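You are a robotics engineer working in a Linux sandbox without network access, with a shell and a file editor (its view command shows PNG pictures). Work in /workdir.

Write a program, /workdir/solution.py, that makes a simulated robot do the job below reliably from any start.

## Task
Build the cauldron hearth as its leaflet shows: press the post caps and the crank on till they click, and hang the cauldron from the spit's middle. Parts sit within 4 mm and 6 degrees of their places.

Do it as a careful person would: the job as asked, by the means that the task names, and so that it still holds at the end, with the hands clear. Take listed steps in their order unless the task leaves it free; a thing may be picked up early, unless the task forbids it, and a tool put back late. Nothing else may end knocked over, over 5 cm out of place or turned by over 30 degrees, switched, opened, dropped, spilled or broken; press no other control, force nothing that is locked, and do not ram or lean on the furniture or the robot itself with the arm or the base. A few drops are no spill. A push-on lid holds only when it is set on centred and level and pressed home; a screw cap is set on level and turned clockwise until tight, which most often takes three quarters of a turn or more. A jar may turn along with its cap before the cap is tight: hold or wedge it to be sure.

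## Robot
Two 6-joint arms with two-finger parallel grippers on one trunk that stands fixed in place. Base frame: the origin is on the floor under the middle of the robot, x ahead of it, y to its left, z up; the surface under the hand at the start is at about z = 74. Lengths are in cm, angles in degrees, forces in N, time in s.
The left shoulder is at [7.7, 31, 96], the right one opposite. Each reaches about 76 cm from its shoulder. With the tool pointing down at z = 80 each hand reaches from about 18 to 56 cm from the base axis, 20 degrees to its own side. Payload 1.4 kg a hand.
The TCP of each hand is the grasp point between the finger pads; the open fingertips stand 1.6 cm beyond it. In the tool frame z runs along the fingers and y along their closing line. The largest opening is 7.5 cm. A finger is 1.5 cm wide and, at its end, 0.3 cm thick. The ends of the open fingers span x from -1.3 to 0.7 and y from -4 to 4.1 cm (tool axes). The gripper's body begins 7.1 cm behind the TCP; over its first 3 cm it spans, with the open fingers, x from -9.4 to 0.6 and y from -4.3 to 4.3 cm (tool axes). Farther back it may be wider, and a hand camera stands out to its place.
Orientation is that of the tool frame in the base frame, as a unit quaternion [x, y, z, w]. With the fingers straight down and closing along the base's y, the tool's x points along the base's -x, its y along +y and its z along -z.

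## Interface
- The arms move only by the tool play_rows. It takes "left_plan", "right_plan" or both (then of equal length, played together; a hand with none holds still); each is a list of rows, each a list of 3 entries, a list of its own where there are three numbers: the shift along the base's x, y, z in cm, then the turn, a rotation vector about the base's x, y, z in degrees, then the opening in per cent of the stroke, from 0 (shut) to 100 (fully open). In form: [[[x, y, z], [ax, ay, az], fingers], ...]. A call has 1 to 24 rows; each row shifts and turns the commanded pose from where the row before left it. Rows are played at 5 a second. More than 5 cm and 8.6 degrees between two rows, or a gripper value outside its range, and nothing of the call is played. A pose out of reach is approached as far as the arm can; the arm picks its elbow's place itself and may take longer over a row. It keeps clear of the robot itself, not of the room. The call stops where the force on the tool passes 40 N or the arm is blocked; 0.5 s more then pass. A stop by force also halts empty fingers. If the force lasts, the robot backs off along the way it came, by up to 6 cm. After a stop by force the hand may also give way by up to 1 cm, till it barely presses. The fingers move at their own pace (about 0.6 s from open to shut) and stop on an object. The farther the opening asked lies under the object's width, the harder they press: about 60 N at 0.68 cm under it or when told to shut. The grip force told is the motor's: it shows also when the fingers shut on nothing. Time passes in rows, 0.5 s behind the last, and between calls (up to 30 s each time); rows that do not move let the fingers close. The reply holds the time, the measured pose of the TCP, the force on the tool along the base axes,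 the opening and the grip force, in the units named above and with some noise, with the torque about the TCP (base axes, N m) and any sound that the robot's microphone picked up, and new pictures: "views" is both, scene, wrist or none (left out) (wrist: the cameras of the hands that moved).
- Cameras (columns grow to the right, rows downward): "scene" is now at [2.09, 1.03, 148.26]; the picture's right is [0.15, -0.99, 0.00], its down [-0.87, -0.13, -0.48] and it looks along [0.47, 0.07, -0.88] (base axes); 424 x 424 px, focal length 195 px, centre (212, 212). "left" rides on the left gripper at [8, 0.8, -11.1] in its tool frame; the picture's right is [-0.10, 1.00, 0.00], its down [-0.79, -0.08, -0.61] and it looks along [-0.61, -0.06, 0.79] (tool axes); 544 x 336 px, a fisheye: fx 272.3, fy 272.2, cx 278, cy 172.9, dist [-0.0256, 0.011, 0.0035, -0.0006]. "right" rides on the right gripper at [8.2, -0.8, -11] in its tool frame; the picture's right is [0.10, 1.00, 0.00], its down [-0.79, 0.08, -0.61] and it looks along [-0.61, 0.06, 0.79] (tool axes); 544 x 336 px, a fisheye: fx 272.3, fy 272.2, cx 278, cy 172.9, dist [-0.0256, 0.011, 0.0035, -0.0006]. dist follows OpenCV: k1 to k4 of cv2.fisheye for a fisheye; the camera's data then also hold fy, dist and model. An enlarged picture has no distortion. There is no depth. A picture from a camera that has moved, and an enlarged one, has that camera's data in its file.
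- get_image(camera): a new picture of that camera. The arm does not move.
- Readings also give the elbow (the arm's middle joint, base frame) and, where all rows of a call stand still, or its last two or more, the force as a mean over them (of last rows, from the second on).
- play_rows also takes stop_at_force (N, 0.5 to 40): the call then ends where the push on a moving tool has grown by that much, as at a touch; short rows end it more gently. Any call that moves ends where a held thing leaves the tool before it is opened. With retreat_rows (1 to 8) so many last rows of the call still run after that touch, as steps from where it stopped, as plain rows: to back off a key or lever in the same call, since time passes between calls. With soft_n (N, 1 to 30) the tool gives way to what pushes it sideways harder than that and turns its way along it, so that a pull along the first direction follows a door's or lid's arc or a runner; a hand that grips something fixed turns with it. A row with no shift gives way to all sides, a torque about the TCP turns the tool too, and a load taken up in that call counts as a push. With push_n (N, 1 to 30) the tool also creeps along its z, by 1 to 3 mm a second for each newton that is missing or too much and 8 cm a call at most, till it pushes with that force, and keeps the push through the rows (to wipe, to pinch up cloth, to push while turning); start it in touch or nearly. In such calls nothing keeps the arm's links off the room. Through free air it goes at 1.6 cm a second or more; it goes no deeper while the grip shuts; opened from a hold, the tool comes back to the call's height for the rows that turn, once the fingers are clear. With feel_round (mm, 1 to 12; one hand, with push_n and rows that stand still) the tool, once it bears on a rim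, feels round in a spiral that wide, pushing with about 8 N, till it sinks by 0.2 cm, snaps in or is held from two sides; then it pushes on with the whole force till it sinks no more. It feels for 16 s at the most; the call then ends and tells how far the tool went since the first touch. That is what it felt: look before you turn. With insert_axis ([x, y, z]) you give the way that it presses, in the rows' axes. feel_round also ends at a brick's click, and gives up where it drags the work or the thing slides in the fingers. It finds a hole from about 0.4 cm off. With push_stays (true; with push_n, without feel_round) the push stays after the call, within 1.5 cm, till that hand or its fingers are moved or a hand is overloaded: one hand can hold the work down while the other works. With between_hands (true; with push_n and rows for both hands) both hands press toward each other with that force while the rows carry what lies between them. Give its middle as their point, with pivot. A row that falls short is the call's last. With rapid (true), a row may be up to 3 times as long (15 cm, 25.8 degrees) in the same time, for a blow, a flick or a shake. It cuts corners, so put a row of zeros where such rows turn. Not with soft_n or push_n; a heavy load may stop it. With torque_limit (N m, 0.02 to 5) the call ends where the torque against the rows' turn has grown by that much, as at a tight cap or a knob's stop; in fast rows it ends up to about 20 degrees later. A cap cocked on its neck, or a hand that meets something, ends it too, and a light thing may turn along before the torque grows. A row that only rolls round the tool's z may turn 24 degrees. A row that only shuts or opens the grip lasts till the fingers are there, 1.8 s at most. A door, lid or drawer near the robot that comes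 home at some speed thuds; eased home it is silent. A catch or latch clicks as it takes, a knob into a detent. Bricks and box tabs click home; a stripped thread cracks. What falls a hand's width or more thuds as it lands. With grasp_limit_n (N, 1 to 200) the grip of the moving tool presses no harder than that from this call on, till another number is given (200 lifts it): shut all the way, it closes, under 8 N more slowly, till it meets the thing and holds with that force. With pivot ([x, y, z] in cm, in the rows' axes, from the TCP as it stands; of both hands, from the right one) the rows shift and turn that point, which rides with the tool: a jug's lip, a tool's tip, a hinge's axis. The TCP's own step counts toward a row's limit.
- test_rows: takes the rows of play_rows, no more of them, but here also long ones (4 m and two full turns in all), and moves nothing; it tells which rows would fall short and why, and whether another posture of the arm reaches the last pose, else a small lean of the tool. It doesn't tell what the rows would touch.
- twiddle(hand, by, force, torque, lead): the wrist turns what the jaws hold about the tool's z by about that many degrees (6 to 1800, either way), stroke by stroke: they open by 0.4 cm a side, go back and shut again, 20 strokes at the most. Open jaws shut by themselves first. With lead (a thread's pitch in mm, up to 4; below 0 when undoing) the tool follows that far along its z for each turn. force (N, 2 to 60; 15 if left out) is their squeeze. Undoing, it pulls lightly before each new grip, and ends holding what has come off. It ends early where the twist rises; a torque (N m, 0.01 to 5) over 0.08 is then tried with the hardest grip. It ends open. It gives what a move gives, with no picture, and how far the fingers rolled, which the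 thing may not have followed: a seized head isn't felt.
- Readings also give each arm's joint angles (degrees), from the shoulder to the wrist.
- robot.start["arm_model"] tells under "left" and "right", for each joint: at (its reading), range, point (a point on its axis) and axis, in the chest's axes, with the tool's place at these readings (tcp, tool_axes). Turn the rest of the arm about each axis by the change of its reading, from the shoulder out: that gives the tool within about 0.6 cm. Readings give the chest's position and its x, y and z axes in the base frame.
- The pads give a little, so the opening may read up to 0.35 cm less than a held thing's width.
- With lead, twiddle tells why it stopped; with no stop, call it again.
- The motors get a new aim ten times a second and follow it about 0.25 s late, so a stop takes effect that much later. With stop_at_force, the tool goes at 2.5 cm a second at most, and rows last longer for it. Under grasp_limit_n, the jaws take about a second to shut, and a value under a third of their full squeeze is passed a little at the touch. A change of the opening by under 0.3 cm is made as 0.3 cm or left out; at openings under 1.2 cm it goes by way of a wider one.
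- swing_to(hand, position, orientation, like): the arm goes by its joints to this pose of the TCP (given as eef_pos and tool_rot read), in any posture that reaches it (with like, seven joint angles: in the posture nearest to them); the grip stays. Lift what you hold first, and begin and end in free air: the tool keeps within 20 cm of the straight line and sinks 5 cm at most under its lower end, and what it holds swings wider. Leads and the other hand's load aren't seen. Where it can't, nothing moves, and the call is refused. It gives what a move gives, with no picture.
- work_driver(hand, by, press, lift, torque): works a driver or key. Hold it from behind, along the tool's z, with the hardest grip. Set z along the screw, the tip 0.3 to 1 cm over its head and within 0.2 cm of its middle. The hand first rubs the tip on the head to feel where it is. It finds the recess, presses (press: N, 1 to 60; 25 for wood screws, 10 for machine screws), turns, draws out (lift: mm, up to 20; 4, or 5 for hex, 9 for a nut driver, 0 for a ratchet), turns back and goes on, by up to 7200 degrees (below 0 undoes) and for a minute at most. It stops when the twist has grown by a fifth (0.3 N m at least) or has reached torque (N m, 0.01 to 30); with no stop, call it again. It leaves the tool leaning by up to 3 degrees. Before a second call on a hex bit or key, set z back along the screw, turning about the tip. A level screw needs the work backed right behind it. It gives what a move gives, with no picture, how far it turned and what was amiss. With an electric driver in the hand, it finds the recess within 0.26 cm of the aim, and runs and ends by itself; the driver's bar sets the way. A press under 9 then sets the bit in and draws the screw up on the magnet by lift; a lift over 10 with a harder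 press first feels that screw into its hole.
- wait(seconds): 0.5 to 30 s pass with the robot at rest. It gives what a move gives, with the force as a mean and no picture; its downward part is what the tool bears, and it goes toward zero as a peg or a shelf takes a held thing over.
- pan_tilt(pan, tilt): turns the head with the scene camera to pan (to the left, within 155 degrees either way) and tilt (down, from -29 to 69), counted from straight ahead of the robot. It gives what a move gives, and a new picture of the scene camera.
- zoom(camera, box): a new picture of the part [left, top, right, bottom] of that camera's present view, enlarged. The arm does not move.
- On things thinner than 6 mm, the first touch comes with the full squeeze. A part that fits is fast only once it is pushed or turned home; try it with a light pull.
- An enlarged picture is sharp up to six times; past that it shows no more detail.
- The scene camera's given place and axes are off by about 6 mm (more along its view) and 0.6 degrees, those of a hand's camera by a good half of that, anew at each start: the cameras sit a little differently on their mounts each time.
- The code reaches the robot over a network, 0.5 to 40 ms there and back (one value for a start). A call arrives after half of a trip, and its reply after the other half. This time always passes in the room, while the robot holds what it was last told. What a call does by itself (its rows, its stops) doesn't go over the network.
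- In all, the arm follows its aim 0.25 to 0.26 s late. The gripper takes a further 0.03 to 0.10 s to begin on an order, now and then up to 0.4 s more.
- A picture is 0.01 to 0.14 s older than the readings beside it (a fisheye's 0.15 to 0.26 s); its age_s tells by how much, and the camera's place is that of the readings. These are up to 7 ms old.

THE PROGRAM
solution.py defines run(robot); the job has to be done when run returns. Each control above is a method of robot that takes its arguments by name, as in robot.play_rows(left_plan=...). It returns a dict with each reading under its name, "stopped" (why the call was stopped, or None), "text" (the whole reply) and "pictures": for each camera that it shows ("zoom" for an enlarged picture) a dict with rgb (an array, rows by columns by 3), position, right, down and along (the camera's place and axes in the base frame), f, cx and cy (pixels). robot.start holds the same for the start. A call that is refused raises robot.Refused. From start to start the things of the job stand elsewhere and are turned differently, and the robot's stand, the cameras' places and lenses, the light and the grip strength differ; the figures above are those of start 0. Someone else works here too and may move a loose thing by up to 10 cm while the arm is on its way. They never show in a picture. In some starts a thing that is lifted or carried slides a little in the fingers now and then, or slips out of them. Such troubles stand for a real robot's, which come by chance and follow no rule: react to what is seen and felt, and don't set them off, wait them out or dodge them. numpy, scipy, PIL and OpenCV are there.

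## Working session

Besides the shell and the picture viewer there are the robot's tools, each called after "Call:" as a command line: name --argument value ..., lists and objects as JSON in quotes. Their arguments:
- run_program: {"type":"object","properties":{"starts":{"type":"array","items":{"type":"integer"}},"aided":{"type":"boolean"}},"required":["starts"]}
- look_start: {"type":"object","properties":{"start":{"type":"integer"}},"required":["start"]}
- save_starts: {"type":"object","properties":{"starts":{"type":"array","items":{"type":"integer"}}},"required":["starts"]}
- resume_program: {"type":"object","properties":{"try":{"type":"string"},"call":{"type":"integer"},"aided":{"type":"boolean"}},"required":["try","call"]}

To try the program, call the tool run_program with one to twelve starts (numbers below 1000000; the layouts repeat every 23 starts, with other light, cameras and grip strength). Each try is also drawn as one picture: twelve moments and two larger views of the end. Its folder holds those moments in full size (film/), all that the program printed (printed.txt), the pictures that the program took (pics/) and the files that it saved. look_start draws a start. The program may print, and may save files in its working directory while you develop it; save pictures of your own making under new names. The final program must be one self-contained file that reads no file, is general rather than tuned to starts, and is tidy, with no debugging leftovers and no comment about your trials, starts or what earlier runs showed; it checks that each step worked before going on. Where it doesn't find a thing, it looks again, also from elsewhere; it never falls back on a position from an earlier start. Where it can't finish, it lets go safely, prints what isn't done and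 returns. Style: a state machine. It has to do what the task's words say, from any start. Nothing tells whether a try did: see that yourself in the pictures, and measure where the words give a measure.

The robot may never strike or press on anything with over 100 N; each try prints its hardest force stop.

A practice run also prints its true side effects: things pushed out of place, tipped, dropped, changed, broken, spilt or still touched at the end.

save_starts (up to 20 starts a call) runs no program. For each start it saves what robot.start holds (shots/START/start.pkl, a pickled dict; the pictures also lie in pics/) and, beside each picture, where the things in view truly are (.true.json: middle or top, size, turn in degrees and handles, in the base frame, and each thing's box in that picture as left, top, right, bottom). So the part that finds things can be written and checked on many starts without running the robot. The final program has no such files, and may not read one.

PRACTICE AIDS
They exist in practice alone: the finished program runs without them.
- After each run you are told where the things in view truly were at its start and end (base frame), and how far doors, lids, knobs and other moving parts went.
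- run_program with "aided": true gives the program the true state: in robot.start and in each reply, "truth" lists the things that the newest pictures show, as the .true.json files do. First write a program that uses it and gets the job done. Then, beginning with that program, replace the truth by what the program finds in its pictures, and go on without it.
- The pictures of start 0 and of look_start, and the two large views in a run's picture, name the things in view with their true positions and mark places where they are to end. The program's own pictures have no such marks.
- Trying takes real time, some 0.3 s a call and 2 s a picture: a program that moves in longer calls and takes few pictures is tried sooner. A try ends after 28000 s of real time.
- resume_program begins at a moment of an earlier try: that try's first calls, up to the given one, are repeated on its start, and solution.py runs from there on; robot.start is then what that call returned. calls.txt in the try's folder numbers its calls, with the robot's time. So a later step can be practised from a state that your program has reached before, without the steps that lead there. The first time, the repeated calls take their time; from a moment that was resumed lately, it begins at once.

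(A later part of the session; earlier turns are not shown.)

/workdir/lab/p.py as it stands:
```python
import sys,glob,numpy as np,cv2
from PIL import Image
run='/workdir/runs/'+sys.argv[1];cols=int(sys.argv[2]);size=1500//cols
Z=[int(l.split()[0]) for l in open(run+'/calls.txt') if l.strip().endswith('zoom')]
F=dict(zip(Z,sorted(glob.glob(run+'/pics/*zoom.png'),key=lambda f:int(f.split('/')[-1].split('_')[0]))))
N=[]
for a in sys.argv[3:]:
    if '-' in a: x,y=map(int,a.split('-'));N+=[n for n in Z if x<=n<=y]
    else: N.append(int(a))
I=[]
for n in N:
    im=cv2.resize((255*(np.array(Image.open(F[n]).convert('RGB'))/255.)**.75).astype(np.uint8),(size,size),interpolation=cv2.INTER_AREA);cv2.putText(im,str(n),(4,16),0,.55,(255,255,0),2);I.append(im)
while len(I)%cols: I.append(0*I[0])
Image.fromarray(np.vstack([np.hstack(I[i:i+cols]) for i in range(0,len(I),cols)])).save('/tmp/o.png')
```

```bash
cd /workdir && cat src/80_job.py
```

```text
# ---------------------------------------------------------------- the job

LEAN, MOST_SETBACKS = 14, 12


class Job:
    """The state machine: each state is a method that returns the next one."""

    def __init__(self, robot):
        self.robot, self.world = robot, World(make_kinds())
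        self.arms = [Arm(robot, self.world, name) for name in ("left", "right")]
        self.arms[0].other, self.arms[1].other = self.arms[::-1]
        self.finder = Finder(robot, self.world, self.arms)
        self.seats = make_seats(self.world)
        self.seat, self.arm = self.seats[0], self.arms[0]
        self.part = self.anchor = self.passing = self.clearing = None
        self.barred, self.tries = [], 0

    def run(self, state):
        while state:
            try:
                state = state()
            except (Setback, self.robot.Refused, np.linalg.LinAlgError) as setback:
                print("setback:", setback)
                self.seat.setbacks += 1
                state = self.recover if self.seat.setbacks < MOST_SETBACKS + 4 else self.give_up

    # -- taking stock

    def survey(self):
        if not self.finder.survey():
            raise Setback("the slab isn't to be found")
        return self.calibrate

    def calibrate(self):
        for arm in self.arms:
            arm.other.park()
            if not arm.calibrate():
                raise Setback(f"the {arm.name} hand doesn't see the slab")
        self.finder.surveyed = True
        return self.inspect

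    def inspect(self):
        loose = [part for part in self.world.parts if not part.sure]
        for part in sorted(loose, key=lambda p: (not p.found, p.middle[1])):
            self.finder.find(part)
        return self.choose

    def spares(self):
        """The loose parts of the sort whose turn it is."""
        return [part for part in self.world.parts if part.kind is self.seat.kind and not part.seat]

    def choose(self):
        empty = [seat for seat in self.seats if not seat.part]
        if not empty:
            return self.plumb
        self.seat = empty[0]
        self.part = min(self.spares(), key=lambda p: (not p.found, np.linalg.norm(p.middle - self.seat.T[:3, 3])))
        if not self.part.sure and not self.finder.find(self.part):
            self.seat.setbacks += 2
            raise Setback(f"the {self.part.kind.name} isn't to be found")
        self.seat.clicked &= np.hypot(*self.seat.miss(self.part)[:2]) < 1.5
        placed = self.seat.clicked if self.seat.clicks else self.seat.holds(self.part)
        if placed:
            return self.check
        return self.look_ahead if isinstance(self.seat, PostSeat) and self.seat.adjustments < 4 else self.pick

    def look_ahead(self):
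        """Before a post goes up, fetch what would then be out of reach behind it."""
        self.clearing = plan_rescue(self.arms, self.seats)
        self.seat.adjustments += bool(self.clearing)
        return self.clear_away if self.clearing else self.pick

    # -- taking a part

    def close_in(self, arm, part, grips, k, twin):
        """Go to a part, watching it, and shut the fingers on it; gives the hand's pose in the part's frame."""
        grip, width, planned = grips.poses[k, twin], grips.widths[k], part.T
        arm.open(width + TAKE_SLACK)
        arm.travel(part.T @ grip @ shift(0, 0, -grips.stand_offs[k]))
        if not arm.sees([part], guesses=part.kind.spun(part.T)) or part.backing < 0.63:
            arm.sight([part], guesses=[shift(cm * arm.hand.T[:3, 1]) @ T for cm in (0, 0.55, -0.55)
                                       for T in part.kind.spun(part.T)])
        grip = inverse(part.T) @ part.kind.nearest(part.T, planned) @ grip
        outside = part.T @ grip @ shift(0, 0, -grips.stand_offs[k])
        try:
            arm.glide(outside, part.T @ grip @ shift(0, 0, -2))
            arm.sight([part])
            arm.settle(part.T @ grip @ shift(0, 0, -1.5), within=0.15)
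            arm.settle(part.T @ grip, within=0.2, stop_at_force=10)
        finally:
            arm.grip = (width, (inverse(outside) @ arm.hand.T)[2, 3])
        if not arm.shut():
            part.sure = False
            raise Setback(f"the fingers missed the {part.kind.name}")
        return grip

    def take(self, arm, grips, k, twin):
        """Grip the part; the fingers have drawn it into line with them."""
        part = self.part
        grip = self.close_in(arm, part, grips, k, twin)
        miss = twist(inverse(arm.hand.T) @ part.T @ grip, pose()) * (1, 0, 1, 0, 1, 0)
        if not arm.other.held:
            part.origin = part.local
        part.parent, part.local = arm.hand, nudge(pose(), miss) @ inverse(grip)
        part.doubt = about(spread((0.15, 0.08, 0.15), 2), part.local[:3, 3])
        arm.other.held, arm.held, self.arm, self.tries = None, part, arm, 0
        self.world.clicked = False

    def let_go(self, arm):
        """Open a hand that has closed in on something, and draw it back."""
        if arm.grip:
            width, stand_off = arm.grip
            arm.relax()
            if arm.held:
                arm.held.attach(self.world.slab)
                arm.held.doubt = spread(0.15, min(2.5, 8 / arm.held.shape.radius))
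            arm.held = None
            arm.open(max(width + LEAVE_SLACK, arm.width + 0.4))
            arm.grip = None
            arm.glide(arm.hand.T @ shift(0, 0, -stand_off), step=0.7)

    def lift(self, arm):
        """Raise the part that was just taken, or draw it out of its seat; one that is caught is left where it is."""
        start = arm.hand.T
        with suppress(Setback):
            arm.lead(self.seat.way_out(self.part) or [shift(0, 0, 3) @ self.part.T], step=0.6, stop_at_force=20)
        if arm.is_empty():
            raise Setback(f"the {self.part.kind.name} has slipped from the fingers")
        if gap(arm.hand.T, start)[0] < 1:
            self.let_go(arm)
            self.part.sure = False
            raise Setback(f"the {self.part.kind.name} doesn't come free")

    def pick(self):
        part, seat = self.part, self.seat
        plan = plan_pick(self.arms, part, seat, self.barred, False)
        if plan is None and all(np.isinf(pick_costs(arm, part).min()) for arm in self.arms):
            self.clearing = plan_clearing(self.arms, part)
            if self.clearing:
                seat.setbacks += 1
                return self.clear_away if seat.setbacks < MOST_SETBACKS else self.finish
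        plan = plan or plan_pick(self.arms, part, seat, self.barred, True)
        if plan is None:
            part.sure = False
            raise Setback(f"no grip suits the {part.kind.name}")
        arm, k, twin = plan
        arm.other.park()
        self.barred.append(part.T @ part.kind.grips.poses[k, twin])
        entered = seat.has_entered(part)
        self.take(arm, part.kind.grips, k, twin)
        if (entered or seat.has_entered(part)) and not isinstance(seat, HookSeat):
            return self.steady if isinstance(seat, CrankSeat) else self.push
        self.lift(arm)
        return self.carry

    def clear_away(self):
        """Take up a part that is in the way, or would be hard to get at later."""
        self.part, arm, k, twin = self.clearing
        if not self.part.sure:
            self.finder.find(self.part)
            return self.choose
        arm.other.park()
        self.take(arm, self.part.kind.grips, k, twin)
        self.tries = 2
        self.lift(arm)
        return self.set_down

    def present_grip(self):
        return Grips(self.part.kind, inverse(self.part.local)[None], np.array(self.arm.grip[:1]), np.zeros(1))

    def carry(self):
        arm, seat = self.arm, self.seat
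        arm.sight([self.part], guesses=self.part.kind.spun(self.part.T))
        if not arm.holds_well():
            self.tries += 2
            raise Setback(f"the {self.part.kind.name} is slipping from the fingers")
        grips = self.present_grip()
        (cost,), (turned,), (twin,) = seat.costs(grips, Space(arm, alone=True, lenient=True))
        if cost > PASSING_COST + 8:
            takes = self.part.kind.grips
            costs = seat.costs(takes, Space(arm.other, [self.part], alone=True))[0] + takes.drawbacks
            self.passing = Handover(arm, grips, np.zeros(1), arm.other, takes, costs)
            if self.passing.cost + PASSING_COST < cost:
                return self.hand_over
            if np.isinf(cost):
                seat.setbacks += 1
                return self.set_down
        seat.turn = turned
        arm.other.park()
        arm.travel(seat.course()[-1] @ grips.poses[0, twin])
        return {HookSeat: self.hang, CrankSeat: self.steady}.get(type(seat), self.insert)

    def hand_over(self):
        giver, passing = self.arm, self.passing
        giver.other.park()
        giver.travel(passing.offer)
        giver.sight([self.part])
        self.part.doubt = spread(0.3, 1.5)
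        self.take(giver.other, passing.takes, *passing.take)
        self.let_go(giver)
        giver.park()
        return self.carry

    def steady(self):
        """The free hand takes the spit by its knob, pointing along it as nearly as it can."""
        arm, (spit,), way = self.arm.other, self.seat.bases, self.seat.way
        grips = spit.kind.grips_at([((0, 0, 9.75), EY, 1.6, 0)])
        cost = grips.costs(Space(arm, [spit]), [spit.T], TAKE_SLACK) + grips.drawbacks[:, None]
        cost += 6 * (spit.T @ grips.poses)[..., :3, 2] @ way
        if np.isinf(cost.min()):
            raise Setback("the spit's knob is out of reach")
        self.close_in(arm, spit, grips, *np.unravel_index(cost.argmin(), cost.shape))
        self.anchor = arm.hand.T
        return self.push if self.seat.has_entered(self.part) else self.insert

    # -- putting it on

    def aim(self, short, low=None, back=0.0):
        """The hand's pose that has the part so far short of its seat, perhaps leaning toward low and set back."""
        T = self.part.kind.nearest(self.seat.short(short), self.part.T)
        if low is not None:
            tip = carry(T, self.seat.tip)
            T = pose(turn(np.cross(low, self.seat.way), LEAN), tip - back * low) @ shift(-tip) @ T
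        return T @ inverse(self.part.local)

    @property
    def tip(self):
        """The point of the part that meets the seat first, in the tool frame."""
        return carry(inverse(self.arm.hand.T) @ self.part.kind.nearest(self.part.T, self.seat.T), self.seat.tip)

    def left_to_go(self):
        return float(self.seat.miss(self.part)[0])

    def engaged(self):
        short, beside, _ = self.seat.miss(self.part)
        return short < self.seat.entry - 1.15 * self.seat.give and beside < 0.42

    def sight_seat(self):
        point, bases = self.seat.watch()[0], self.seat.bases
        near = [p for p in self.world.parts if p.seat and p not in bases and np.linalg.norm(p.middle - point) < 4]
        before = self.part.local
        self.arm.sight([self.part] + bases + near, point)
        if self.part.kind.apart(before, self.part.local) > 1.5:
            raise Setback(f"the {self.part.kind.name} has slid in the fingers")

    def lows(self):
        """The sides toward which the part can lean at the opening, the best first."""
        lows = self.seat.lows @ self.seat.T[:3, :3].T
        if not len(lows):
            return []
        hands = np.array([self.aim(self.seat.depth - 0.2, low) for low in lows])
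        cost = Space(self.arm, alone=True).cost(hands, self.arm.width, 0.3)
        cost -= 2 * np.abs(unit(lows) @ self.arm.hand.T[:3, 1])
        return [lows[i] for i in np.argsort(cost) if np.isfinite(cost[i])]

    def insert(self):
        """Find the opening; later attempts allow for the camera's having misjudged its distance."""
        arm, seat = self.arm, self.seat
        self.sight_seat()
        lows = self.lows()[:3] or [None]
        for attempt, depth_error in enumerate((0, 0, 0.15, -0.15, 0.3, -0.3, 0.45, -0.45)):
            low = lows[attempt % len(lows)]
            arm.glide(self.aim(seat.depth + 1.3, low, 1))
            sight_line = unit(seat.watch()[0] - carry(arm.hand.T, arm.calibration.mount[:3, 3]))
            aside = shift(depth_error * np.cross(seat.way, np.cross(sight_line, seat.way)))
            for short in (0.7, 0.4):
                self.sight_seat()
                arm.settle(aside @ self.aim(seat.depth + short, low, 1), self.tip, 0.06 if low is None else 0.1, seat.way)
            if low is None:
                self.slip_in(aside, 40 * attempt)
            else:
                self.lean_in(aside, low)
            if self.engaged():
                return self.push
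            arm.relax()
            arm.glide(shift(-seat.way) @ arm.hand.T)
            self.sight_seat()
        raise Setback(f"the {self.part.kind.name} doesn't go in")

    def slip_in(self, aside, phase):
        """Go straight in; if the part is held up, rub it to and fro."""
        arm, way = self.arm, self.seat.way
        inside = aside @ self.aim(max(self.seat.depth - 0.7, 0) - self.seat.give)
        arm.bear(self.tip, (inside, 0.5 * way, 5 + int(5 * self.seat.give)))
        sides = circle(2.0, 0, 5, phase=phase)[[0, 2, 4, 1, 3]] @ turn_onto(EZ, way).T
        for side in [0 * way, *sides]:
            if not self.engaged():
                arm.bear(self.tip, (inside, way + side, 2), (inside, way, 2))

    def lean_in(self, aside, low):
        """Dip the low edge into the opening, slide it up to the wall and stand the part upright."""
        arm, depth, way = self.arm, self.seat.depth, self.seat.way
        side, across = unit(low), unit(np.cross(way, low))
        dipped, leaning, upright, inside = aside @ [self.aim(depth, low, 1), self.aim(depth, low),
                                                    self.aim(depth - 0.3), self.aim(depth - 0.7)]
        arm.bear(self.tip, (dipped, 0, 2), (dipped, 2.5 * way, 2))
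        arm.bear(self.tip, *[(leaning, 2.5 * way + push * side + rub * across, 2)
                             for push, rub in ((1.5, 0), (2.5, 1), (3, -1), (3, 1), (3, -1), (3, 0))])
        arm.bear(self.tip, (upright, 3.5 * way + 1.5 * side, 8), (inside, 2.5 * way, 3))

    def push(self):
        """Take the part down to its seat."""
        arm, seat = self.arm, self.seat
        while self.left_to_go() > 0.6 - seat.give:
            before = self.left_to_go()
            arm.bear(self.tip, (self.aim(before - 0.5), 0.5 * seat.push * seat.way, 3))
            if before - self.left_to_go() < 0.15:
                break
        if not seat.give:
            arm.bear(self.tip, (self.aim(max(self.left_to_go() - 0.6, 0)), 0, 3))
            self.sight_seat()
            if seat.miss(self.part)[1] > 0.42:
                raise Setback(f"the {self.part.kind.name} has gone past its opening")
        if isinstance(seat, LogSeat):
            if self.left_to_go() > 0.45 and len(seat.below) == 1 and seat.adjustments < 3:
                return self.roll_aside
            arm.settle(self.aim(max(self.left_to_go(), 0.1)), self.tip, 0.08, seat.way)
            return self.release
        home = self.aim(max(self.left_to_go() - 0.6, -seat.give))
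        arm.bear(self.tip, (home, 0, 2), (home, seat.push * seat.way, 2))
        if (isinstance(seat, CrankSeat) or seat.give) and self.left_to_go() > 0.38 - seat.give / 2:
            raise Setback(f"the {self.part.kind.name} pushes the spit away")
        if seat.give:
            arm.bear(self.tip, (self.aim(min(self.left_to_go() + 0.5, max(self.left_to_go(), 0))), 0, 3))
        return self.press if seat.clicks else self.release

    def roll_aside(self):
        """The first log lies in the second one's way: roll it over to the pins, as if under a palm."""
        arm, seat = self.arm, self.seat
        seat.adjustments += 1
        over = shift(1.8 * (carry(seat.base.T, (*WOODPILE, seat.local[2, 3])) - seat.T[:3, 3]))
        arm.bear(self.tip, (over @ self.aim(1.3), seat.way, 8))
        arm.glide(over @ self.aim(seat.depth + 1), step=0.5)
        self.sight_seat()
        return self.insert

    def square_up(self):
        """Shut a hand gently on the ends of the logs, which lines them up in their place."""
        logs, T = [self.part, *self.seat.bases], self.seat.pile[0].T @ shift(0, -0.3, 0)
        T[:2, 3] = carry(self.world.slab.T, (*WOODPILE, 0))[:2]
        grips = self.part.kind.grips_at([((0, 0, 0), EZ, STROKE - TAKE_SLACK, 0)])
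        cost, (arm, k, twin) = cheapest({arm: grips.costs(Space(arm, logs, alone=True), [T], TAKE_SLACK)
                                         - 2 * (T @ grips.poses)[..., 2, 2] ** 2 for arm in self.arms})
        if np.isinf(cost):
            raise Setback("the logs can't be squared up")
        self.arm, T = arm, T @ grips.poses[k, twin]
        arm.other.park()
        arm.open(STROKE)
        arm.travel(T @ shift(0, 0, -5))
        arm.sight(logs)
        arm.grip = (STROKE - TAKE_SLACK, 5)
        arm.settle(T @ shift(0, 0, -2.5), within=0.15)
        arm.sight(logs)
        arm.settle(T, within=0.08, stop_at_force=10)
        arm.open(0, grasp_limit_n=10)
        arm.play([], 5)
        for log in logs:
            log.T = shift((T[:3, 3] - log.middle) @ T[:3, 1] * T[:3, 1]) @ log.T
        return self.release

    def press(self):
        """Push harder and harder till the part clicks, then ease off."""
        arm, seat = self.arm, self.seat
        force, most = 2, min(arm.chain.strength(arm.q, seat.T[:3, 3], seat.way) * 0.85 ** self.tries, HARDEST_PUSH)
        while force < most and not self.world.clicked:
            force = min(force + 2, most)
            self.bear_on(force, force + 1)
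        seat.presses += 1
        seat.clicked |= self.world.clicked
        for force in np.arange(force - 2, -3, -3):
            self.bear_on(max(force, 0), max(force - 1, 0))
        if not seat.clicked:
            self.sight_seat()
            if not seat.has_entered(self.part, 0.25):
                raise Setback(f"the {self.part.kind.name} hasn't gone on")
        return self.release

    def bear_on(self, force, against):
        """Push the part along its way; a hand on the spit's knob pushes against it."""
        arm, other, way = self.arm, self.arm.other, self.seat.way
        arm.bear(self.tip, (self.aim(self.left_to_go()), force * way, 2))
        if other.grip:
            yielded = way * (twist(other.hand.T, self.anchor)[:3] @ way)
            other.bear((0, 0, 0.6), (shift(yielded) @ self.anchor, -against * way - EZ, 2))

    def swing(self):
        """Turn the crank, which is on, till it hangs down."""
        arm, part, grips = self.arm, self.part, self.part.kind.grips
        space = Space(arm, [part])
        for share in (1, 0.5, 0.25):
            arc = self.seat.arc(part, share)
            cost = np.maximum(grips.costs(space, arc, TAKE_SLACK), grips.costs(space, arc[-1:], LEAVE_SLACK))[:, 0]
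            if np.isfinite(cost.min()):
                self.take(arm, grips, (cost + np.abs(grips.drawbacks - 1)).argmin(), 0)
                self.sight_seat()
                arm.lead(self.seat.arc(part, share)[1:], step=0.6)
                return self.release
        raise Setback("the crank can't be turned")

    def hang(self):
        """Let the cauldron down beside the spit, and bring its hook round it."""
        for k in range(len(self.seat.COURSE) - 2, -1, -1):
            self.arm.lead([self.seat.course()[k]], step=0.6, stop_at_force=12)
            self.sight_seat()
        self.arm.settle(self.seat.course()[0] @ inverse(self.part.local), self.tip, 0.1, self.seat.way)
        return self.release

    def release(self):
        self.let_go(self.arm)
        if self.arm.other.grip:
            self.let_go(self.arm.other)
            self.arm.other.park()
        return self.check

    def check(self):
        seat, part = self.seat, self.part
        near = np.linalg.norm(self.arm.hand.T[:3, 3] - part.middle) < 15
        if not self.finder.confirm(seat, part, 0.7 if seat.clicked else 0.3, self.arm if near else None):
            raise Setback(f"the {part.kind.name} doesn't sit right")
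        if seat.clicks and not seat.clicked and seat.presses < 5:
            raise Setback(f"the {part.kind.name} hasn't clicked")
        seat.turn, seat.clicked = 0, seat.clicks
        if seat.awry(part) > 1 and seat.adjustments < 6:
            seat.adjustments += 1
            return self.swing if isinstance(seat, CrankSeat) else self.square_up
        seat.rest(part)
        seat.part, part.seat, self.barred = part, seat, []
        return self.choose

    # -- setbacks and the end

    def recover(self):
        """After a setback, get the hands free of the work and see what is left to go on with."""
        arm, part, seat = self.arm, self.part, self.seat
        self.tries += 1
        while arm.effort.any() or arm.other.effort.any():
            max(self.arms, key=lambda a: np.linalg.norm(a.effort)).relax(4)
        if arm.held:
            arm.play([], 3)
            if arm.is_empty():
                part.attach(self.world.slab)
                part.found = part.sure = False
                arm.held = None
        if arm.held and (seat.clicked or seat.clicks and self.world.clicked):
            seat.clicked = True
            return self.release
        self.let_go(arm.other)
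        if not arm.held:
            self.let_go(arm)
            if not self.finder.surveyed:
                return self.survey if seat.setbacks < 3 else self.finish
            self.gauge_posts()
            return self.choose if seat.setbacks < MOST_SETBACKS else self.finish
        arm.relax()
        if seat.way_out(part):
            arm.lead(seat.way_out(part), step=0.45, stop_at_force=15)
        return self.carry if self.tries < 2 and seat.setbacks < MOST_SETBACKS else self.set_down

    def set_down(self):
        """Lay the held part on a free spot, to take it anew or to leave it there."""
        arm, part = self.arm, self.part
        arm.sees([part])
        waiting = [p for p in self.spares() if p.found and p is not part]
        T = plan_set_down(arm, next(seat for seat in self.seats if seat.kind is part.kind and not seat.part), waiting)
        if T is None:
            raise Setback(f"there is no room to set the {part.kind.name} down")
        lying = T @ part.local
        arm.other.park()
        arm.travel(shift(0, 0, 3) @ T)
        if arm.sees([part]) and part.kind.apart(lying, T @ part.local) < 1.5:
            T = lying @ inverse(part.local)
        T = shift(0, 0, -arm.aloft(T[None])[0]) @ T
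        arm.glide(shift(0, 0, 0.5) @ T)
        arm.bear(carry(part.local, part.shape.centre), (T, -1.5 * EZ, 4))
        self.let_go(arm)
        part.found, part.sure = True, False
        return self.choose if self.seat.setbacks < MOST_SETBACKS else self.finish

    def gauge_posts(self):
        """See how the posts stand, and with them all that they bear."""
        for seat in self.seats:
            if seat.part and isinstance(seat, PostSeat):
                with suppress(Setback):
                    self.finder.gauge(seat)
            if seat.part:
                seat.rest(seat.part)

    def plumb(self):
        self.gauge_posts()
        for self.seat in self.seats:
            if isinstance(self.seat.base, PostSeat) and self.seat.base.slant and self.seat.adjustments < 3:
                return self.straighten
        return self.review

    def straighten(self):
        """Draw a post upright by its cap."""
        seat, cap, grips = self.seat, self.seat.part, self.seat.kind.grips
        self.part, seat.clicked = cap, True
        seat.adjustments += 1
        drawbacks = (grips.drawbacks + 20 * (np.abs(grips.poses[:, 0, 0, 1]) < 0.9))[:, None]
        cost, (arm, k, twin) = cheapest({arm: grips.costs(Space(arm, [cap], alone=True), [cap.T], TAKE_SLACK) + drawbacks
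                                         for arm in self.arms})
        if np.isfinite(cost):
            arm.other.park()
            self.take(arm, grips, k, twin)
            post, seat.base.slant = seat.base.part, 0.0
            post.T = post.kind.nearest(seat.base.T, post.T)
            arm.settle(self.aim(0), within=0.1, stop_at_force=10)
            self.let_go(arm)
        return self.plumb

    def review(self):
        """Look once more at every part that bears no other; one that has left its place has to be put on again."""
        bases = [base for seat in self.seats for base in seat.bases]
        for self.seat in self.seats:
            seat, part = self.seat, self.seat.part
            if part not in bases:
                seat.part = part.seat = None
                if not self.finder.confirm(seat, part, 0.7 if seat.clicked else 0.4):
                    raise Setback(f"the {part.kind.name} has left its place")
                if seat.awry(part) > 1.5:
                    raise Setback(f"the {part.kind.name} has come awry")
                seat.rest(part)
                seat.part, part.seat = part, seat
        return self.finish

    def give_up(self):
        """Lower what a hand still holds till it touches something, and let go."""
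        for arm in self.arms:
            with suppress(Setback):
                if arm.held:
                    T = arm.hand.T
                    arm.glide(shift(0, 0, -arm.aloft(T[None])[0]) @ T, step=0.4, stop_at_force=10)
            with suppress(Setback):
                self.let_go(arm)
        return self.finish

    def finish(self):
        for arm in self.arms:
            with suppress(Setback):
                arm.park()
        undone = [seat.kind.name for seat in self.seats if not seat.part]
        print("not done: " + ", ".join(undone) if undone else "the hearth is built")


def run(robot):
    job = Job(robot)
    job.run(job.survey)
```

```bash
cd /workdir && cat src/70_search.py; cat dev.sh; python3 lab/p.py 049_start162 4 464-490
```

```text
# ---------------------------------------------------------------- finding the parts

class Finder:
    """Finds the slab and the parts with the head's camera, and makes sure of each with a hand's."""

    def __init__(self, robot, world, arms):
        self.robot, self.world, self.arms = robot, world, arms
        self.head = self.camera = None
        self.surveyed, self.in_vain = False, []

    def overview(self):
        """The table as the head sees it, put together from six enlarged pictures."""
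        for arm in self.arms:
            arm.park()
        if self.head is None:
            self.head = self.robot.pan_tilt(pan=0, tilt=58)["pictures"]["scene"]
            self.camera = Frame(camera_pose(self.head))
        x, y, z = carry(inverse(camera_pose(self.head)), (46, 6, SLAB_TOP))
        side = np.shape(self.head["rgb"])[0] // 4
        middle = np.array([self.head["cx"], self.head["cy"]]) + self.head["f"] * np.array([x, y]) / z
        left, top = (int(v) for v in np.clip(middle - (1.5 * side, side), 0, (side, 2 * side)))
        tiles = [[self.robot.zoom(camera="scene", box=[u, v, u + side, v + side])["pictures"]["zoom"]
                  for u in range(left, left + 3 * side, side)] for v in (top, top + side)]
        picture = dict(tiles[0][0], rgb=np.vstack([np.hstack([tile["rgb"] for tile in row]) for row in tiles]))
        return View("scene", picture, self.camera, [s for arm in self.arms for s in arm.screens(1.0)])

    def survey(self):
        """Find the slab and the leaflet, and have a first guess at each loose part."""
        view = self.overview()
        if not self.world.find_slab(view):
            return False
        self.world.colours(view)
        self.world.find_leaflet(view)
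        for part in self.world.parts:
            if not part.found:
                guesses = self.guesses(part, view)
                if guesses and guesses[0][0] > 1.2:
                    part.T, part.found = guesses[0][1], True
        return True

    def guesses(self, part, view):
        """Poses at which one view may show a part, with their worth; the best first."""
        colours, guesses = self.world.colours(view, part), []
        for spot in self.world.spots(part, colours)[:5]:
            agreement, edge_support = self.world.locate(part, [colours], spot)
            if agreement > 0.1 and edge_support > 0.3:
                guesses.append((agreement + 2 * edge_support, part.T))
                if agreement > 0.5 and edge_support > 0.7:
                    break
        return sorted(guesses, key=lambda g: -g[0])

    def peer(self, point, radius, distance, part, before=()):
        """A view of a point from a free hand, from another side than the views before it and those taken in vain."""
        best = (np.inf, None, None)
        for arm in self.arms:
            if not arm.held:
                T, eyes, cost = arm.viewpoints(point, distance + np.array([0, 4, 9, 15]), 2.0, [part])
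                rays = unit(eyes - point)
                cost += ((np.degrees(np.arcsin(rays[:, 2])) - 52) / 20) ** 2 + 4 * (rays[:, 2] < 0.45)
                for view in before:
                    alike = rays @ unit(view.camera.T[:3, 3] - point)
                    cost += 8 * np.maximum(alike - 0.5, 0) + 10 * (alike > 0.95) + 5 * (view.source != arm.name)
                cost += sum(2 * (np.linalg.norm(eyes - eye, axis=1) < 7) for eye in self.in_vain)
                cost += np.linalg.norm(point[:2] - arm.chain.foot[:2]) / 15
                best = min(best, (cost.min(), arm, T[cost.argmin()]), key=lambda b: b[0])
        _, arm, T = best
        if arm is None:
            raise Setback("no hand can look there")
        if not arm.other.held:
            arm.other.park()
        arm.travel(T)
        return arm.look(point, radius)

    def seer(self, view):
        return next(arm for arm in self.arms if arm.name == view.source)

    def inspect(self, part):
        """Look at the place of a part from two or three sides and settle how it lies; tells whether it is there."""
        spot, radius = part.middle, part.shape.radius
        views = [self.peer(spot, radius + 2.5, 17 + radius, part)]
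        for _ in range(2):
            views.append(self.peer(spot, radius + 2.5, 17 + radius, part, views))
            agreement, edge_support = self.world.locate(part, [self.world.colours(v, part) for v in views], spot, [part.T])
            if agreement < 0.1 or edge_support > 0.68:
                break
        part.found = part.sure = edge_support > 0.35 and agreement + 2 * edge_support > 1.42
        self.in_vain = [] if part.found else self.in_vain[-6:] + [view.camera.T[:3, 3] for view in views]
        return part.found

    def confirm(self, seat, part, slack, arm=None):
        """Whether a part is seen to sit in its seat: by a hand that is there already, or from one side or another."""
        views, radius = [], part.shape.radius + 1.5
        for _ in range(3):
            if arm and not views:
                views.append(arm.look(part.middle, radius))
            else:
                views.append(self.peer(part.middle, radius, 13.5 + radius, part, views))
                part.doubt = part.doubt + spread(0.1, 1.5)
            seen = self.seer(views[-1]).measure(views[-1:], [part] + seat.bases, seat.guesses(part))
            seen &= part.backing + 2 * self.world.agreement(part, views[-1]) > 0.75
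            if seen and seat.holds(part, slack):
                return True
        part.sure = seen and part.backing > 0.65
        return False

    def gauge(self, seat):
        """Measure the slant of a post in its socket."""
        post = seat.part
        view = self.peer(post.middle, 9, 22, post)
        post.doubt = spread(0.03, (0.5, 2, 1))
        if self.seer(view).refine([view], [post])[1] > 0.6:
            slant = np.degrees(post.local[0, 2])
            seat.slant = np.clip(slant, -2.2, 2.2) * (abs(slant) > 1)

    def sweep(self):
        """Views of the whole table from the hands, beginning with what the head can't see."""
        points = carry(self.world.slab.T, [(x, y, BOARD_Z) for x in (12, -1, -14) for y in range(-40, 41, 16)])
        around = points[:, None] + circle(4, 1.0, 8)
        unseen = self.overview().hidden(around.reshape(-1, 3), self.world.things()).reshape(len(points), -1).sum(1)
        for point in points[np.argsort(-unseen, kind="stable")]:
            views = []
            for _ in range(2):
                views.append(self.peer(point, 12, 27, None, views))
                yield views[-1]

    def find(self, part):
        """Make sure of a part's pose, wherever it has got to; tells whether that worked."""
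        if part.found and self.inspect(part):
            return True
        tried = []
        for view in chain([self.overview()], self.sweep()):
            for worth, part.T in self.guesses(part, view)[:3]:
                if worth > 1.1 and all(np.linalg.norm(part.middle - p) > 1.5 for p in tried):
                    tried.append(part.middle)
                    part.found = True
                    if self.inspect(part):
                        return True
        return False


#!/bin/bash
# dev.sh "python dict items"  [extra.py]
cd /workdir; (cat src/*.py lab/dev.py $2; echo "CFG=dict($1)") > solution.py; python3 -m py_compile solution.py
```

View /tmp/o.png

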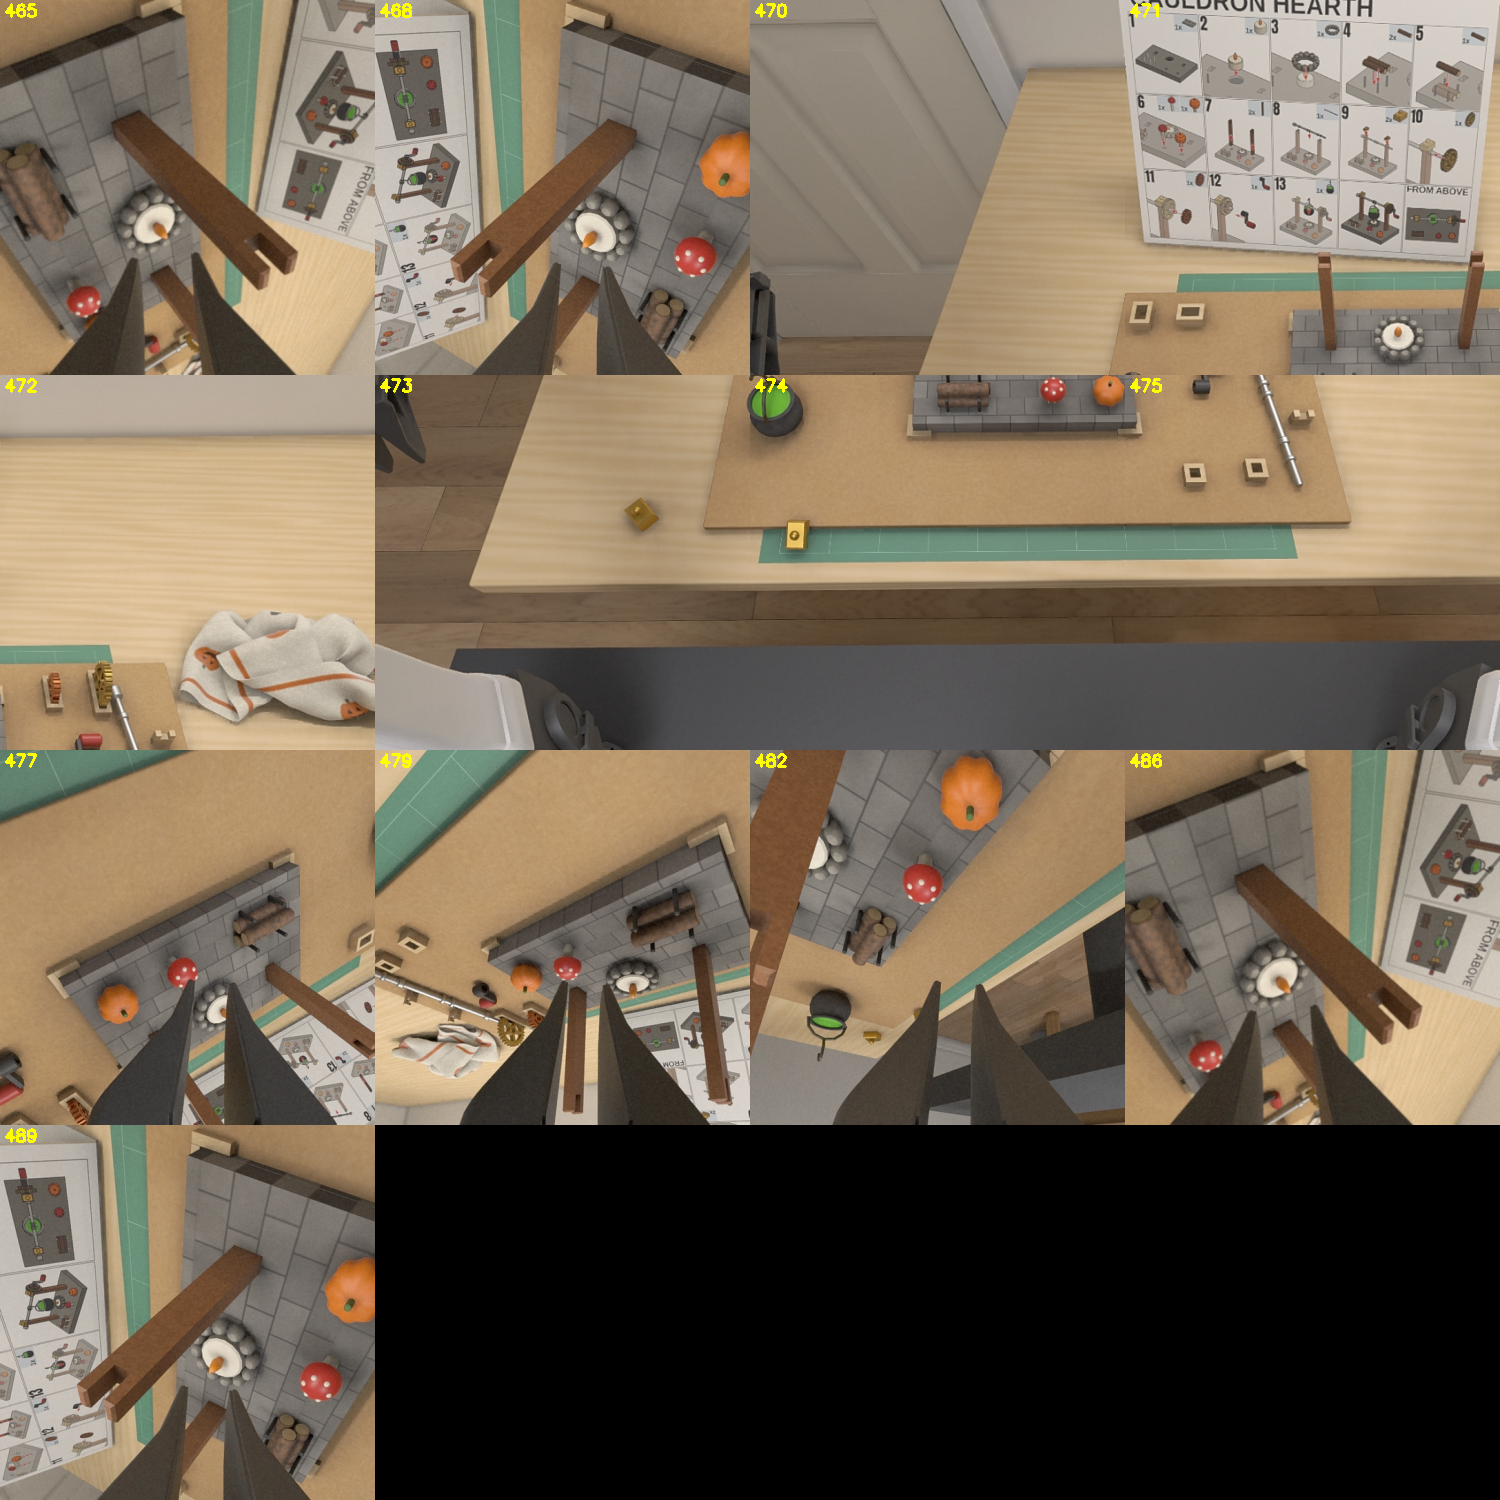

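```bash
cd /workdir && cat lab/dev.py; cat lab/why.py; sed -n 1,40p lab/d.py
```

```text
# ================= development wrapper (not part of the final program)
import pickle,time,os,traceback,sys
from PIL import Image
np.set_printoptions(precision=2,suppress=True,linewidth=190)
NAME={'flame':'flame light','ring':'fire ring','toadstool':'little toadstool','pumpkin':'little pumpkin','cap':'post cap','cauldron':'hook cauldron','log':'fire log','post':'forked post','spit':'spit bar','big gear':'big spit gear','little gear':'little spit gear','crank':'spit crank'}
class D: n=0;arm=None;truth={};log=[];job=None;pics=0;verbose=1;t0=time.time();state='';ctx='';maps=0
def say(*a,v=1):
    line=' '.join(' '.join(('%.2f'%x if isinstance(x,float) else str(x)) for x in a).replace('[ ','[').replace(' ]',']').split())
    open('full.txt','a').write('%d %s\n'%(D.n,line))
    if v<=D.verbose: __import__('builtins').print(D.n,line)
def print(*a): say(*a,v=0)
class Proxy:
    def __init__(s,r): s._r=r;s.start=r.start;s.Refused=r.Refused
    def __getattr__(s,name):
        def f(**kw):
            r=getattr(s._r,name)(**kw);D.n+=1
            if 'truth' in r: D.truth=r['truth']
            if name=='play_rows':
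                extra=[l for l in r['text'].split('\n') if not l.startswith(('left_','right_','chest','head','time','truth','stops so far')) and 'joints allow' not in l]
                if extra: say('  >',' | '.join(extra)[:260],v=2)
            return r
        return f
def true_of(part):
    t=[t for t in D.truth if t['name']==NAME[part.kind.name]]
    return min(t,key=lambda t:np.linalg.norm(t['centre']-part.middle)) if t else None
def vs_truth(part):
    t=true_of(part)
    if not t: return ''
    w=D.job.world;tilt=angle(part.T[:3,2],EZ)
    e=part.middle+D.off-t['centre'];a=D.job.arm if part.parent is not w.slab else D.arm;r=part.middle-(a.hand.T@a.calibration.mount)[:3,3] if a else EZ
    return 'e %s tilt %.1f/%s ray %.1f%%'%(e,tilt,t['tilt'],100*(e@r)/(r@r))
D.off=np.zeros(3)
def draw(view,edges,size=400):
    k=size/max(view.rgb.shape[:2]);im=cv2.resize((255*(view.rgb/255.)**.8).astype(np.uint8),None,fx=k,fy=k,interpolation=cv2.INTER_AREA)
    for e in edges:
        if e.view is view and len(e):
            good=np.abs(e.miss())<1.5 if hasattr(e,'found') else np.ones(len(e),bool)
            for p,g in zip(e.pixels[::2],good[::2]): cv2.circle(im,tuple(np.round(((p+.5)*k-.5)*16).astype(int)),12,(0,255,255) if g else (255,0,255),-1,cv2.LINE_AA,4)
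    cv2.putText(im,'%d %s'%(D.n,D.state),(4,14),0,.45,(255,255,0));return im
def snap(views,bodies):
    os.makedirs('dbg',exist_ok=True)
    for i,v in enumerate(views):
        E=[Edges(v,b,D.job.world.things()) for b in bodies]
        for e in E:
            if len(e): e.measure(3)
        Image.fromarray(draw(v,E)).save('dbg/%04d_%d.jpg'%(D.n,i),quality=88)
def wrap(cls,name):
    def deco(f):
        old=getattr(cls,name);setattr(cls,name,lambda s,*a,**k:f(old,s,*a,**k))
    return deco
@wrap(Arm,'refine')
def _(old,s,views,parts,*a,**k):
    os.makedirs('see',exist_ok=True);V=[]
    for m in views: v=View.__new__(View);v.__dict__=dict(m.__dict__,tone=None);v.__dict__.pop('light',0);V.append(v)
    if D.truth: dump('see/%04d.pkl'%D.n,(s,V,parts,true_of(parts[0]),D.off,D.state))
    D.arm=s;h,l=s.hand.T.copy(),[p.local.copy() for p in parts];r=old(s,views,parts,*a,**k);snap(views,[s.world.slab]+parts)
    x=twist(parts[0].local,l[0]);j=D.job
    say('  see',parts[0].kind.name,np.array(r),'h %.2f'%gap(s.hand.T,h)[0],'p %.2f %.1f'%gap(parts[0].local,l[0]),vs_truth(parts[0]),v=2);return r
@wrap(Arm,'read')
def _(old,s,r):
    old(s,r);j=D.job
    D.log.append((D.n,s.name,D.state,s.q,s.command,s.force,np.array(r[s.name+'_torque']),s.width))
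    if j and D.state=='press' and s is not j.arm: say('   other',twist(s.hand.T,j.anchor)[:3],'F',s.force.round(1),v=3)
    if j and j.part is not None and s.held is j.part and D.state in('insert','push','press','swing','release','hang','roll_aside'):
        T=j.part.kind.nearest(j.seat.T,j.part.T);x=twist(j.part.T@shift(j.seat.tip),T@shift(j.seat.tip))
        say('   at',x[:3],np.degrees(x[3:]).round(1),'F',s.force.round(1),'w',s.width,v=3)
@wrap(Calibration,'learn')
def _(old,s,q,c,cov):
    x=twist(c,s.truth(q)@s.mount);old(s,q,c,cov);say('  cal',q.round(),x[:3],np.degrees(x[3:]),v=3)
def dump(name,obj):
    class P(pickle.Pickler):
        def persistent_id(s,o):
            if isinstance(o,Proxy) or getattr(o,'__name__','')=='f': return ('robot',)
            if isinstance(o,Kind): return ('kind',o.name)
            for k in D.job.world.kinds.values():
                if o is k.shape: return ('shape',k.name)
            if isinstance(o,type) and o.__name__ in globals() and globals()[o.__name__] is o and o.__module__==Frame.__module__: return ('class',o.__name__)
    with open(name,'wb') as f: P(f).dump(obj)
def load(name,robot,K):
    class U(pickle.Unpickler):
        def persistent_load(s,i): return robot if i[0]=='robot' else K[i[1]] if i[0]=='kind' else K[i[1]].shape if i[0]=='shape' else globals()[i[1]]
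    return U(open(name,'rb')).load()
@wrap(Finder,'inspect')
def _(old,s,part):
    D.keep=[];r=old(s,part);say('inspect',part.kind.name,r,np.array(D.last),part.middle.round(1),vs_truth(part),v=2);return r
@wrap(World,'locate')
def _(old,s,part,maps,spot,*a,**k):
    r=D.last=old(s,part,maps,spot,*a,**k)
    if len(maps)>1:
        snap([m.view for m in maps],[part]);os.makedirs('loc',exist_ok=True);V=[]
        for m in maps: v=View.__new__(View);v.__dict__=dict(m.view.__dict__,tone=None);v.__dict__.pop('light',0);V.append(v)
        dump('loc/%04d.pkl'%D.n,(s,part,V,spot,true_of(part),D.off))
    else: say('  guess',part.kind.name,np.array(r),part.middle.round(1),v=3)
    return r
@wrap(Seat,'miss')
def _(old,s,part):
    D.miss=old(s,part)
    if D.state=='check': say('  miss',np.array(D.miss),v=2)
    return D.miss
_plan=plan_pick
def plan_pick(arms,part,seat,*more):
    r=_plan(arms,part,seat,*more)
    if r: a,k,t=r;G=part.kind.grips;say('plan',part.kind.name,a.name,'w',G.widths[k],'pad',carry(G.poses[k,0],(0,0,.9)).round(1),'z',(part.T@G.poses[k,t])[:3,2].round(1),'off',G.stand_offs[k],v=2)
    return r
def run(robot):
    px=Proxy(robot);D.verbose=CFG.get('v',1)
    if CFG.get('resume'):
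        job,name,D.n,D.off=load(CFG['resume'],px,make_kinds());job.__dict__.pop('recover',0);job.__dict__.pop('report',0);job.__dict__.pop('give_up',0);state=getattr(job,CFG.get('state',name))
        fresh=make_seats(job.world)
        for a,b in zip(job.seats,fresh):
            b.part,b.turn,b.clicked=a.part,a.turn,a.clicked
            if a.part: a.part.seat=b
            if job.seat is a: job.seat=b
        job.seats=fresh
        for b in fresh:
            if b.part: b.rest(b.part)
        for k,v in dict(anchor=None,tries=0).items(): job.__dict__.setdefault(k,v)
        job.robot=px;job.finder.surveyed=True;job.finder.__dict__.setdefault('in_vain',[])
        for p in job.world.parts: p.__dict__.setdefault('origin',p.local);p.__dict__.setdefault('backing',1.0)
        for a in job.arms: a.__dict__.setdefault('grip',None);a.__dict__.setdefault('contact',np.zeros(3))
        job.world.__dict__.setdefault('clicked',False)
    else: job=Job(px);state=job.survey
    D.job=job;os.makedirs('ck',exist_ok=True)
    if 'only' in CFG: job.seats=[s for i,s in enumerate(job.seats) if i in CFG['only']]
    if 'prep' in CFG: state=CFG['prep'](job,state) or state
    def traced(state):
        def f():
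            D.state=state.__name__;t=time.time()
            if D.state in CFG.get('stop',()): return None
            if D.state in('choose','inspect','carry','insert','hang','push','recover'): dump('ck/%04d_%s.pkl'%(D.n,D.state),(job,D.state,D.n,D.off))
            nxt=state()
            if D.state=='survey' and D.truth:
                t0=[t for t in D.truth if t['name']=='spit crank']
                if t0: D.off=np.r_[np.array(t0[0]['centre'][:2])+(1.1,21)-job.world.slab.T[:2,3],0]
            if D.state=='check' and job.part.seat:
                t=true_of(job.part);say('placed',job.part.kind.name,'miss',np.array(D.miss),'true off',(np.array(t['centre'])-D.off-carry(job.seat.T,job.part.shape.centre)).round(1) if t else '','%ds'%(time.time()-D.t0),v=2)
            else: say('-',D.state,'%.0fs'%(time.time()-t),v=2)
            return traced(nxt) if nxt else None
        return f
    job.recover=traced(job.recover)
    job.give_up=traced(job.give_up)
    try: job.run(traced(state))
    except Exception: print(traceback.format_exc()[-1200:])
    pickle.dump(D.log,open('log.pkl','wb'));say('end','%ds'%(time.time()-D.t0))
exec(open('/workdir/lab/d.py').read())
def ck(run,n,st='choose'):
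    f=[f for f in sorted(glob.glob(f'/workdir/runs/{run}/ck/*_{st}.pkl')) if int(f.split('/')[-1][:4])<=n][-1]
    job=load(f,None,K)[0];return job
def why(job,part=None,seat=None):
    part=part or job.part;seat=seat or job.seat;G=part.kind.grips
    print(part.kind.name,part.middle,'axis',part.T[:3,2],'grips',G.poses.shape[:2])
    for a in job.arms:
        sp=Space(a,[part],alone=True,lenient=True);H=(part.T@G.poses).reshape(-1,4,4);w=np.repeat(G.widths,G.poses.shape[1]);q=a.calibration.posture(H)
        r=leeway(q)>0.5;b=r.copy();b[r]=off_body(a.chain,q[r],w[r]+1.4)>0.1
        room=np.full(len(H),-9.);room[b]=sp.rooms(H[b],q[b],w[b]+1.4,2).min(0)
        lift=[shift(0,0,h)@part.T for h in (0,1.5,3)];c=G.costs(sp,lift,TAKE_SLACK);pl=seat.costs(G,sp)[0]
        print(a.name,'reach',r.sum(),'body',b.sum(),'room',(room>-.2).sum(),'best room',room.max(),'picks',np.isfinite(c).sum(),c.min(),'places',np.isfinite(pl).sum(),'both',np.isfinite(c.min(1)+pl).sum())
exec(open('/workdir/lab/v.py').read())
import os;os.chdir('/tmp')
_src=open('/workdir/lab/dev.py').read()
exec(_src[:_src.index('def wrap(')].replace('def draw(','def ddraw(').replace('(draw(v,E))','(ddraw(v,E))'))
exec(_src[_src.index('def load(name'):_src.index("@wrap(Finder,'inspect')")])
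K=make_kinds()
def retone(V):
    for v in V: v.tone=np.log(cv2.GaussianBlur(v.rgb.astype(np.float32),(0,0),0.8)+14)@TINTS.T
    return V
def over(views,bodies,world,size=400):
    out=[]
    for v in views:
        E=[Edges(v,b,world.things()) for b in bodies]
        for e in E:
            if len(e): e.measure(3)
        out.append(ddraw(v,E,size))
    return out
import json
def mosaic(run,first=0):
    F=sorted(glob.glob(run+'/pics/*zoom.png'),key=lambda f:int(f.split('/')[-1].split('_')[0]))[first:first+6]
    c=json.load(open(F[0][:-3]+'json'));I=[np.array(Image.open(f).convert('RGB')) for f in F]
    c['rgb']=np.vstack([np.hstack(I[:3]),np.hstack(I[3:])]);return View('scene',c,Frame(camera_pose(c)))
def truth0(layout): return json.load(open(f'/workdir/shots/{layout}/pics/000_scene.true.json'))['things']
def pic(run,call):
    Z=[int(l.split()[0]) for l in open(run+'/calls.txt') if l.strip().endswith('zoom')]
    f=sorted(glob.glob(run+'/pics/*zoom.png'),key=lambda f:int(f.split('/')[-1].split('_')[0]))[Z.index(call)]
    c=json.load(open(f[:-3]+'json'));c['rgb']=np.array(Image.open(f).convert('RGB'));return c
def hview(run,call,arm):
    v=View(arm.name,pic(run,call),Frame(arm.calibration.mount,arm.hand),arm.screens(0.1)+arm.other.screens(0.4));v.doubt=arm.calibration.doubt(arm.q);return v
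def see(run,n):
    arm,V,parts,t,off,st=load('/workdir/runs/%s/see/%04d.pkl'%(run,n),None,K);return arm,retone(V),parts,t,off
```

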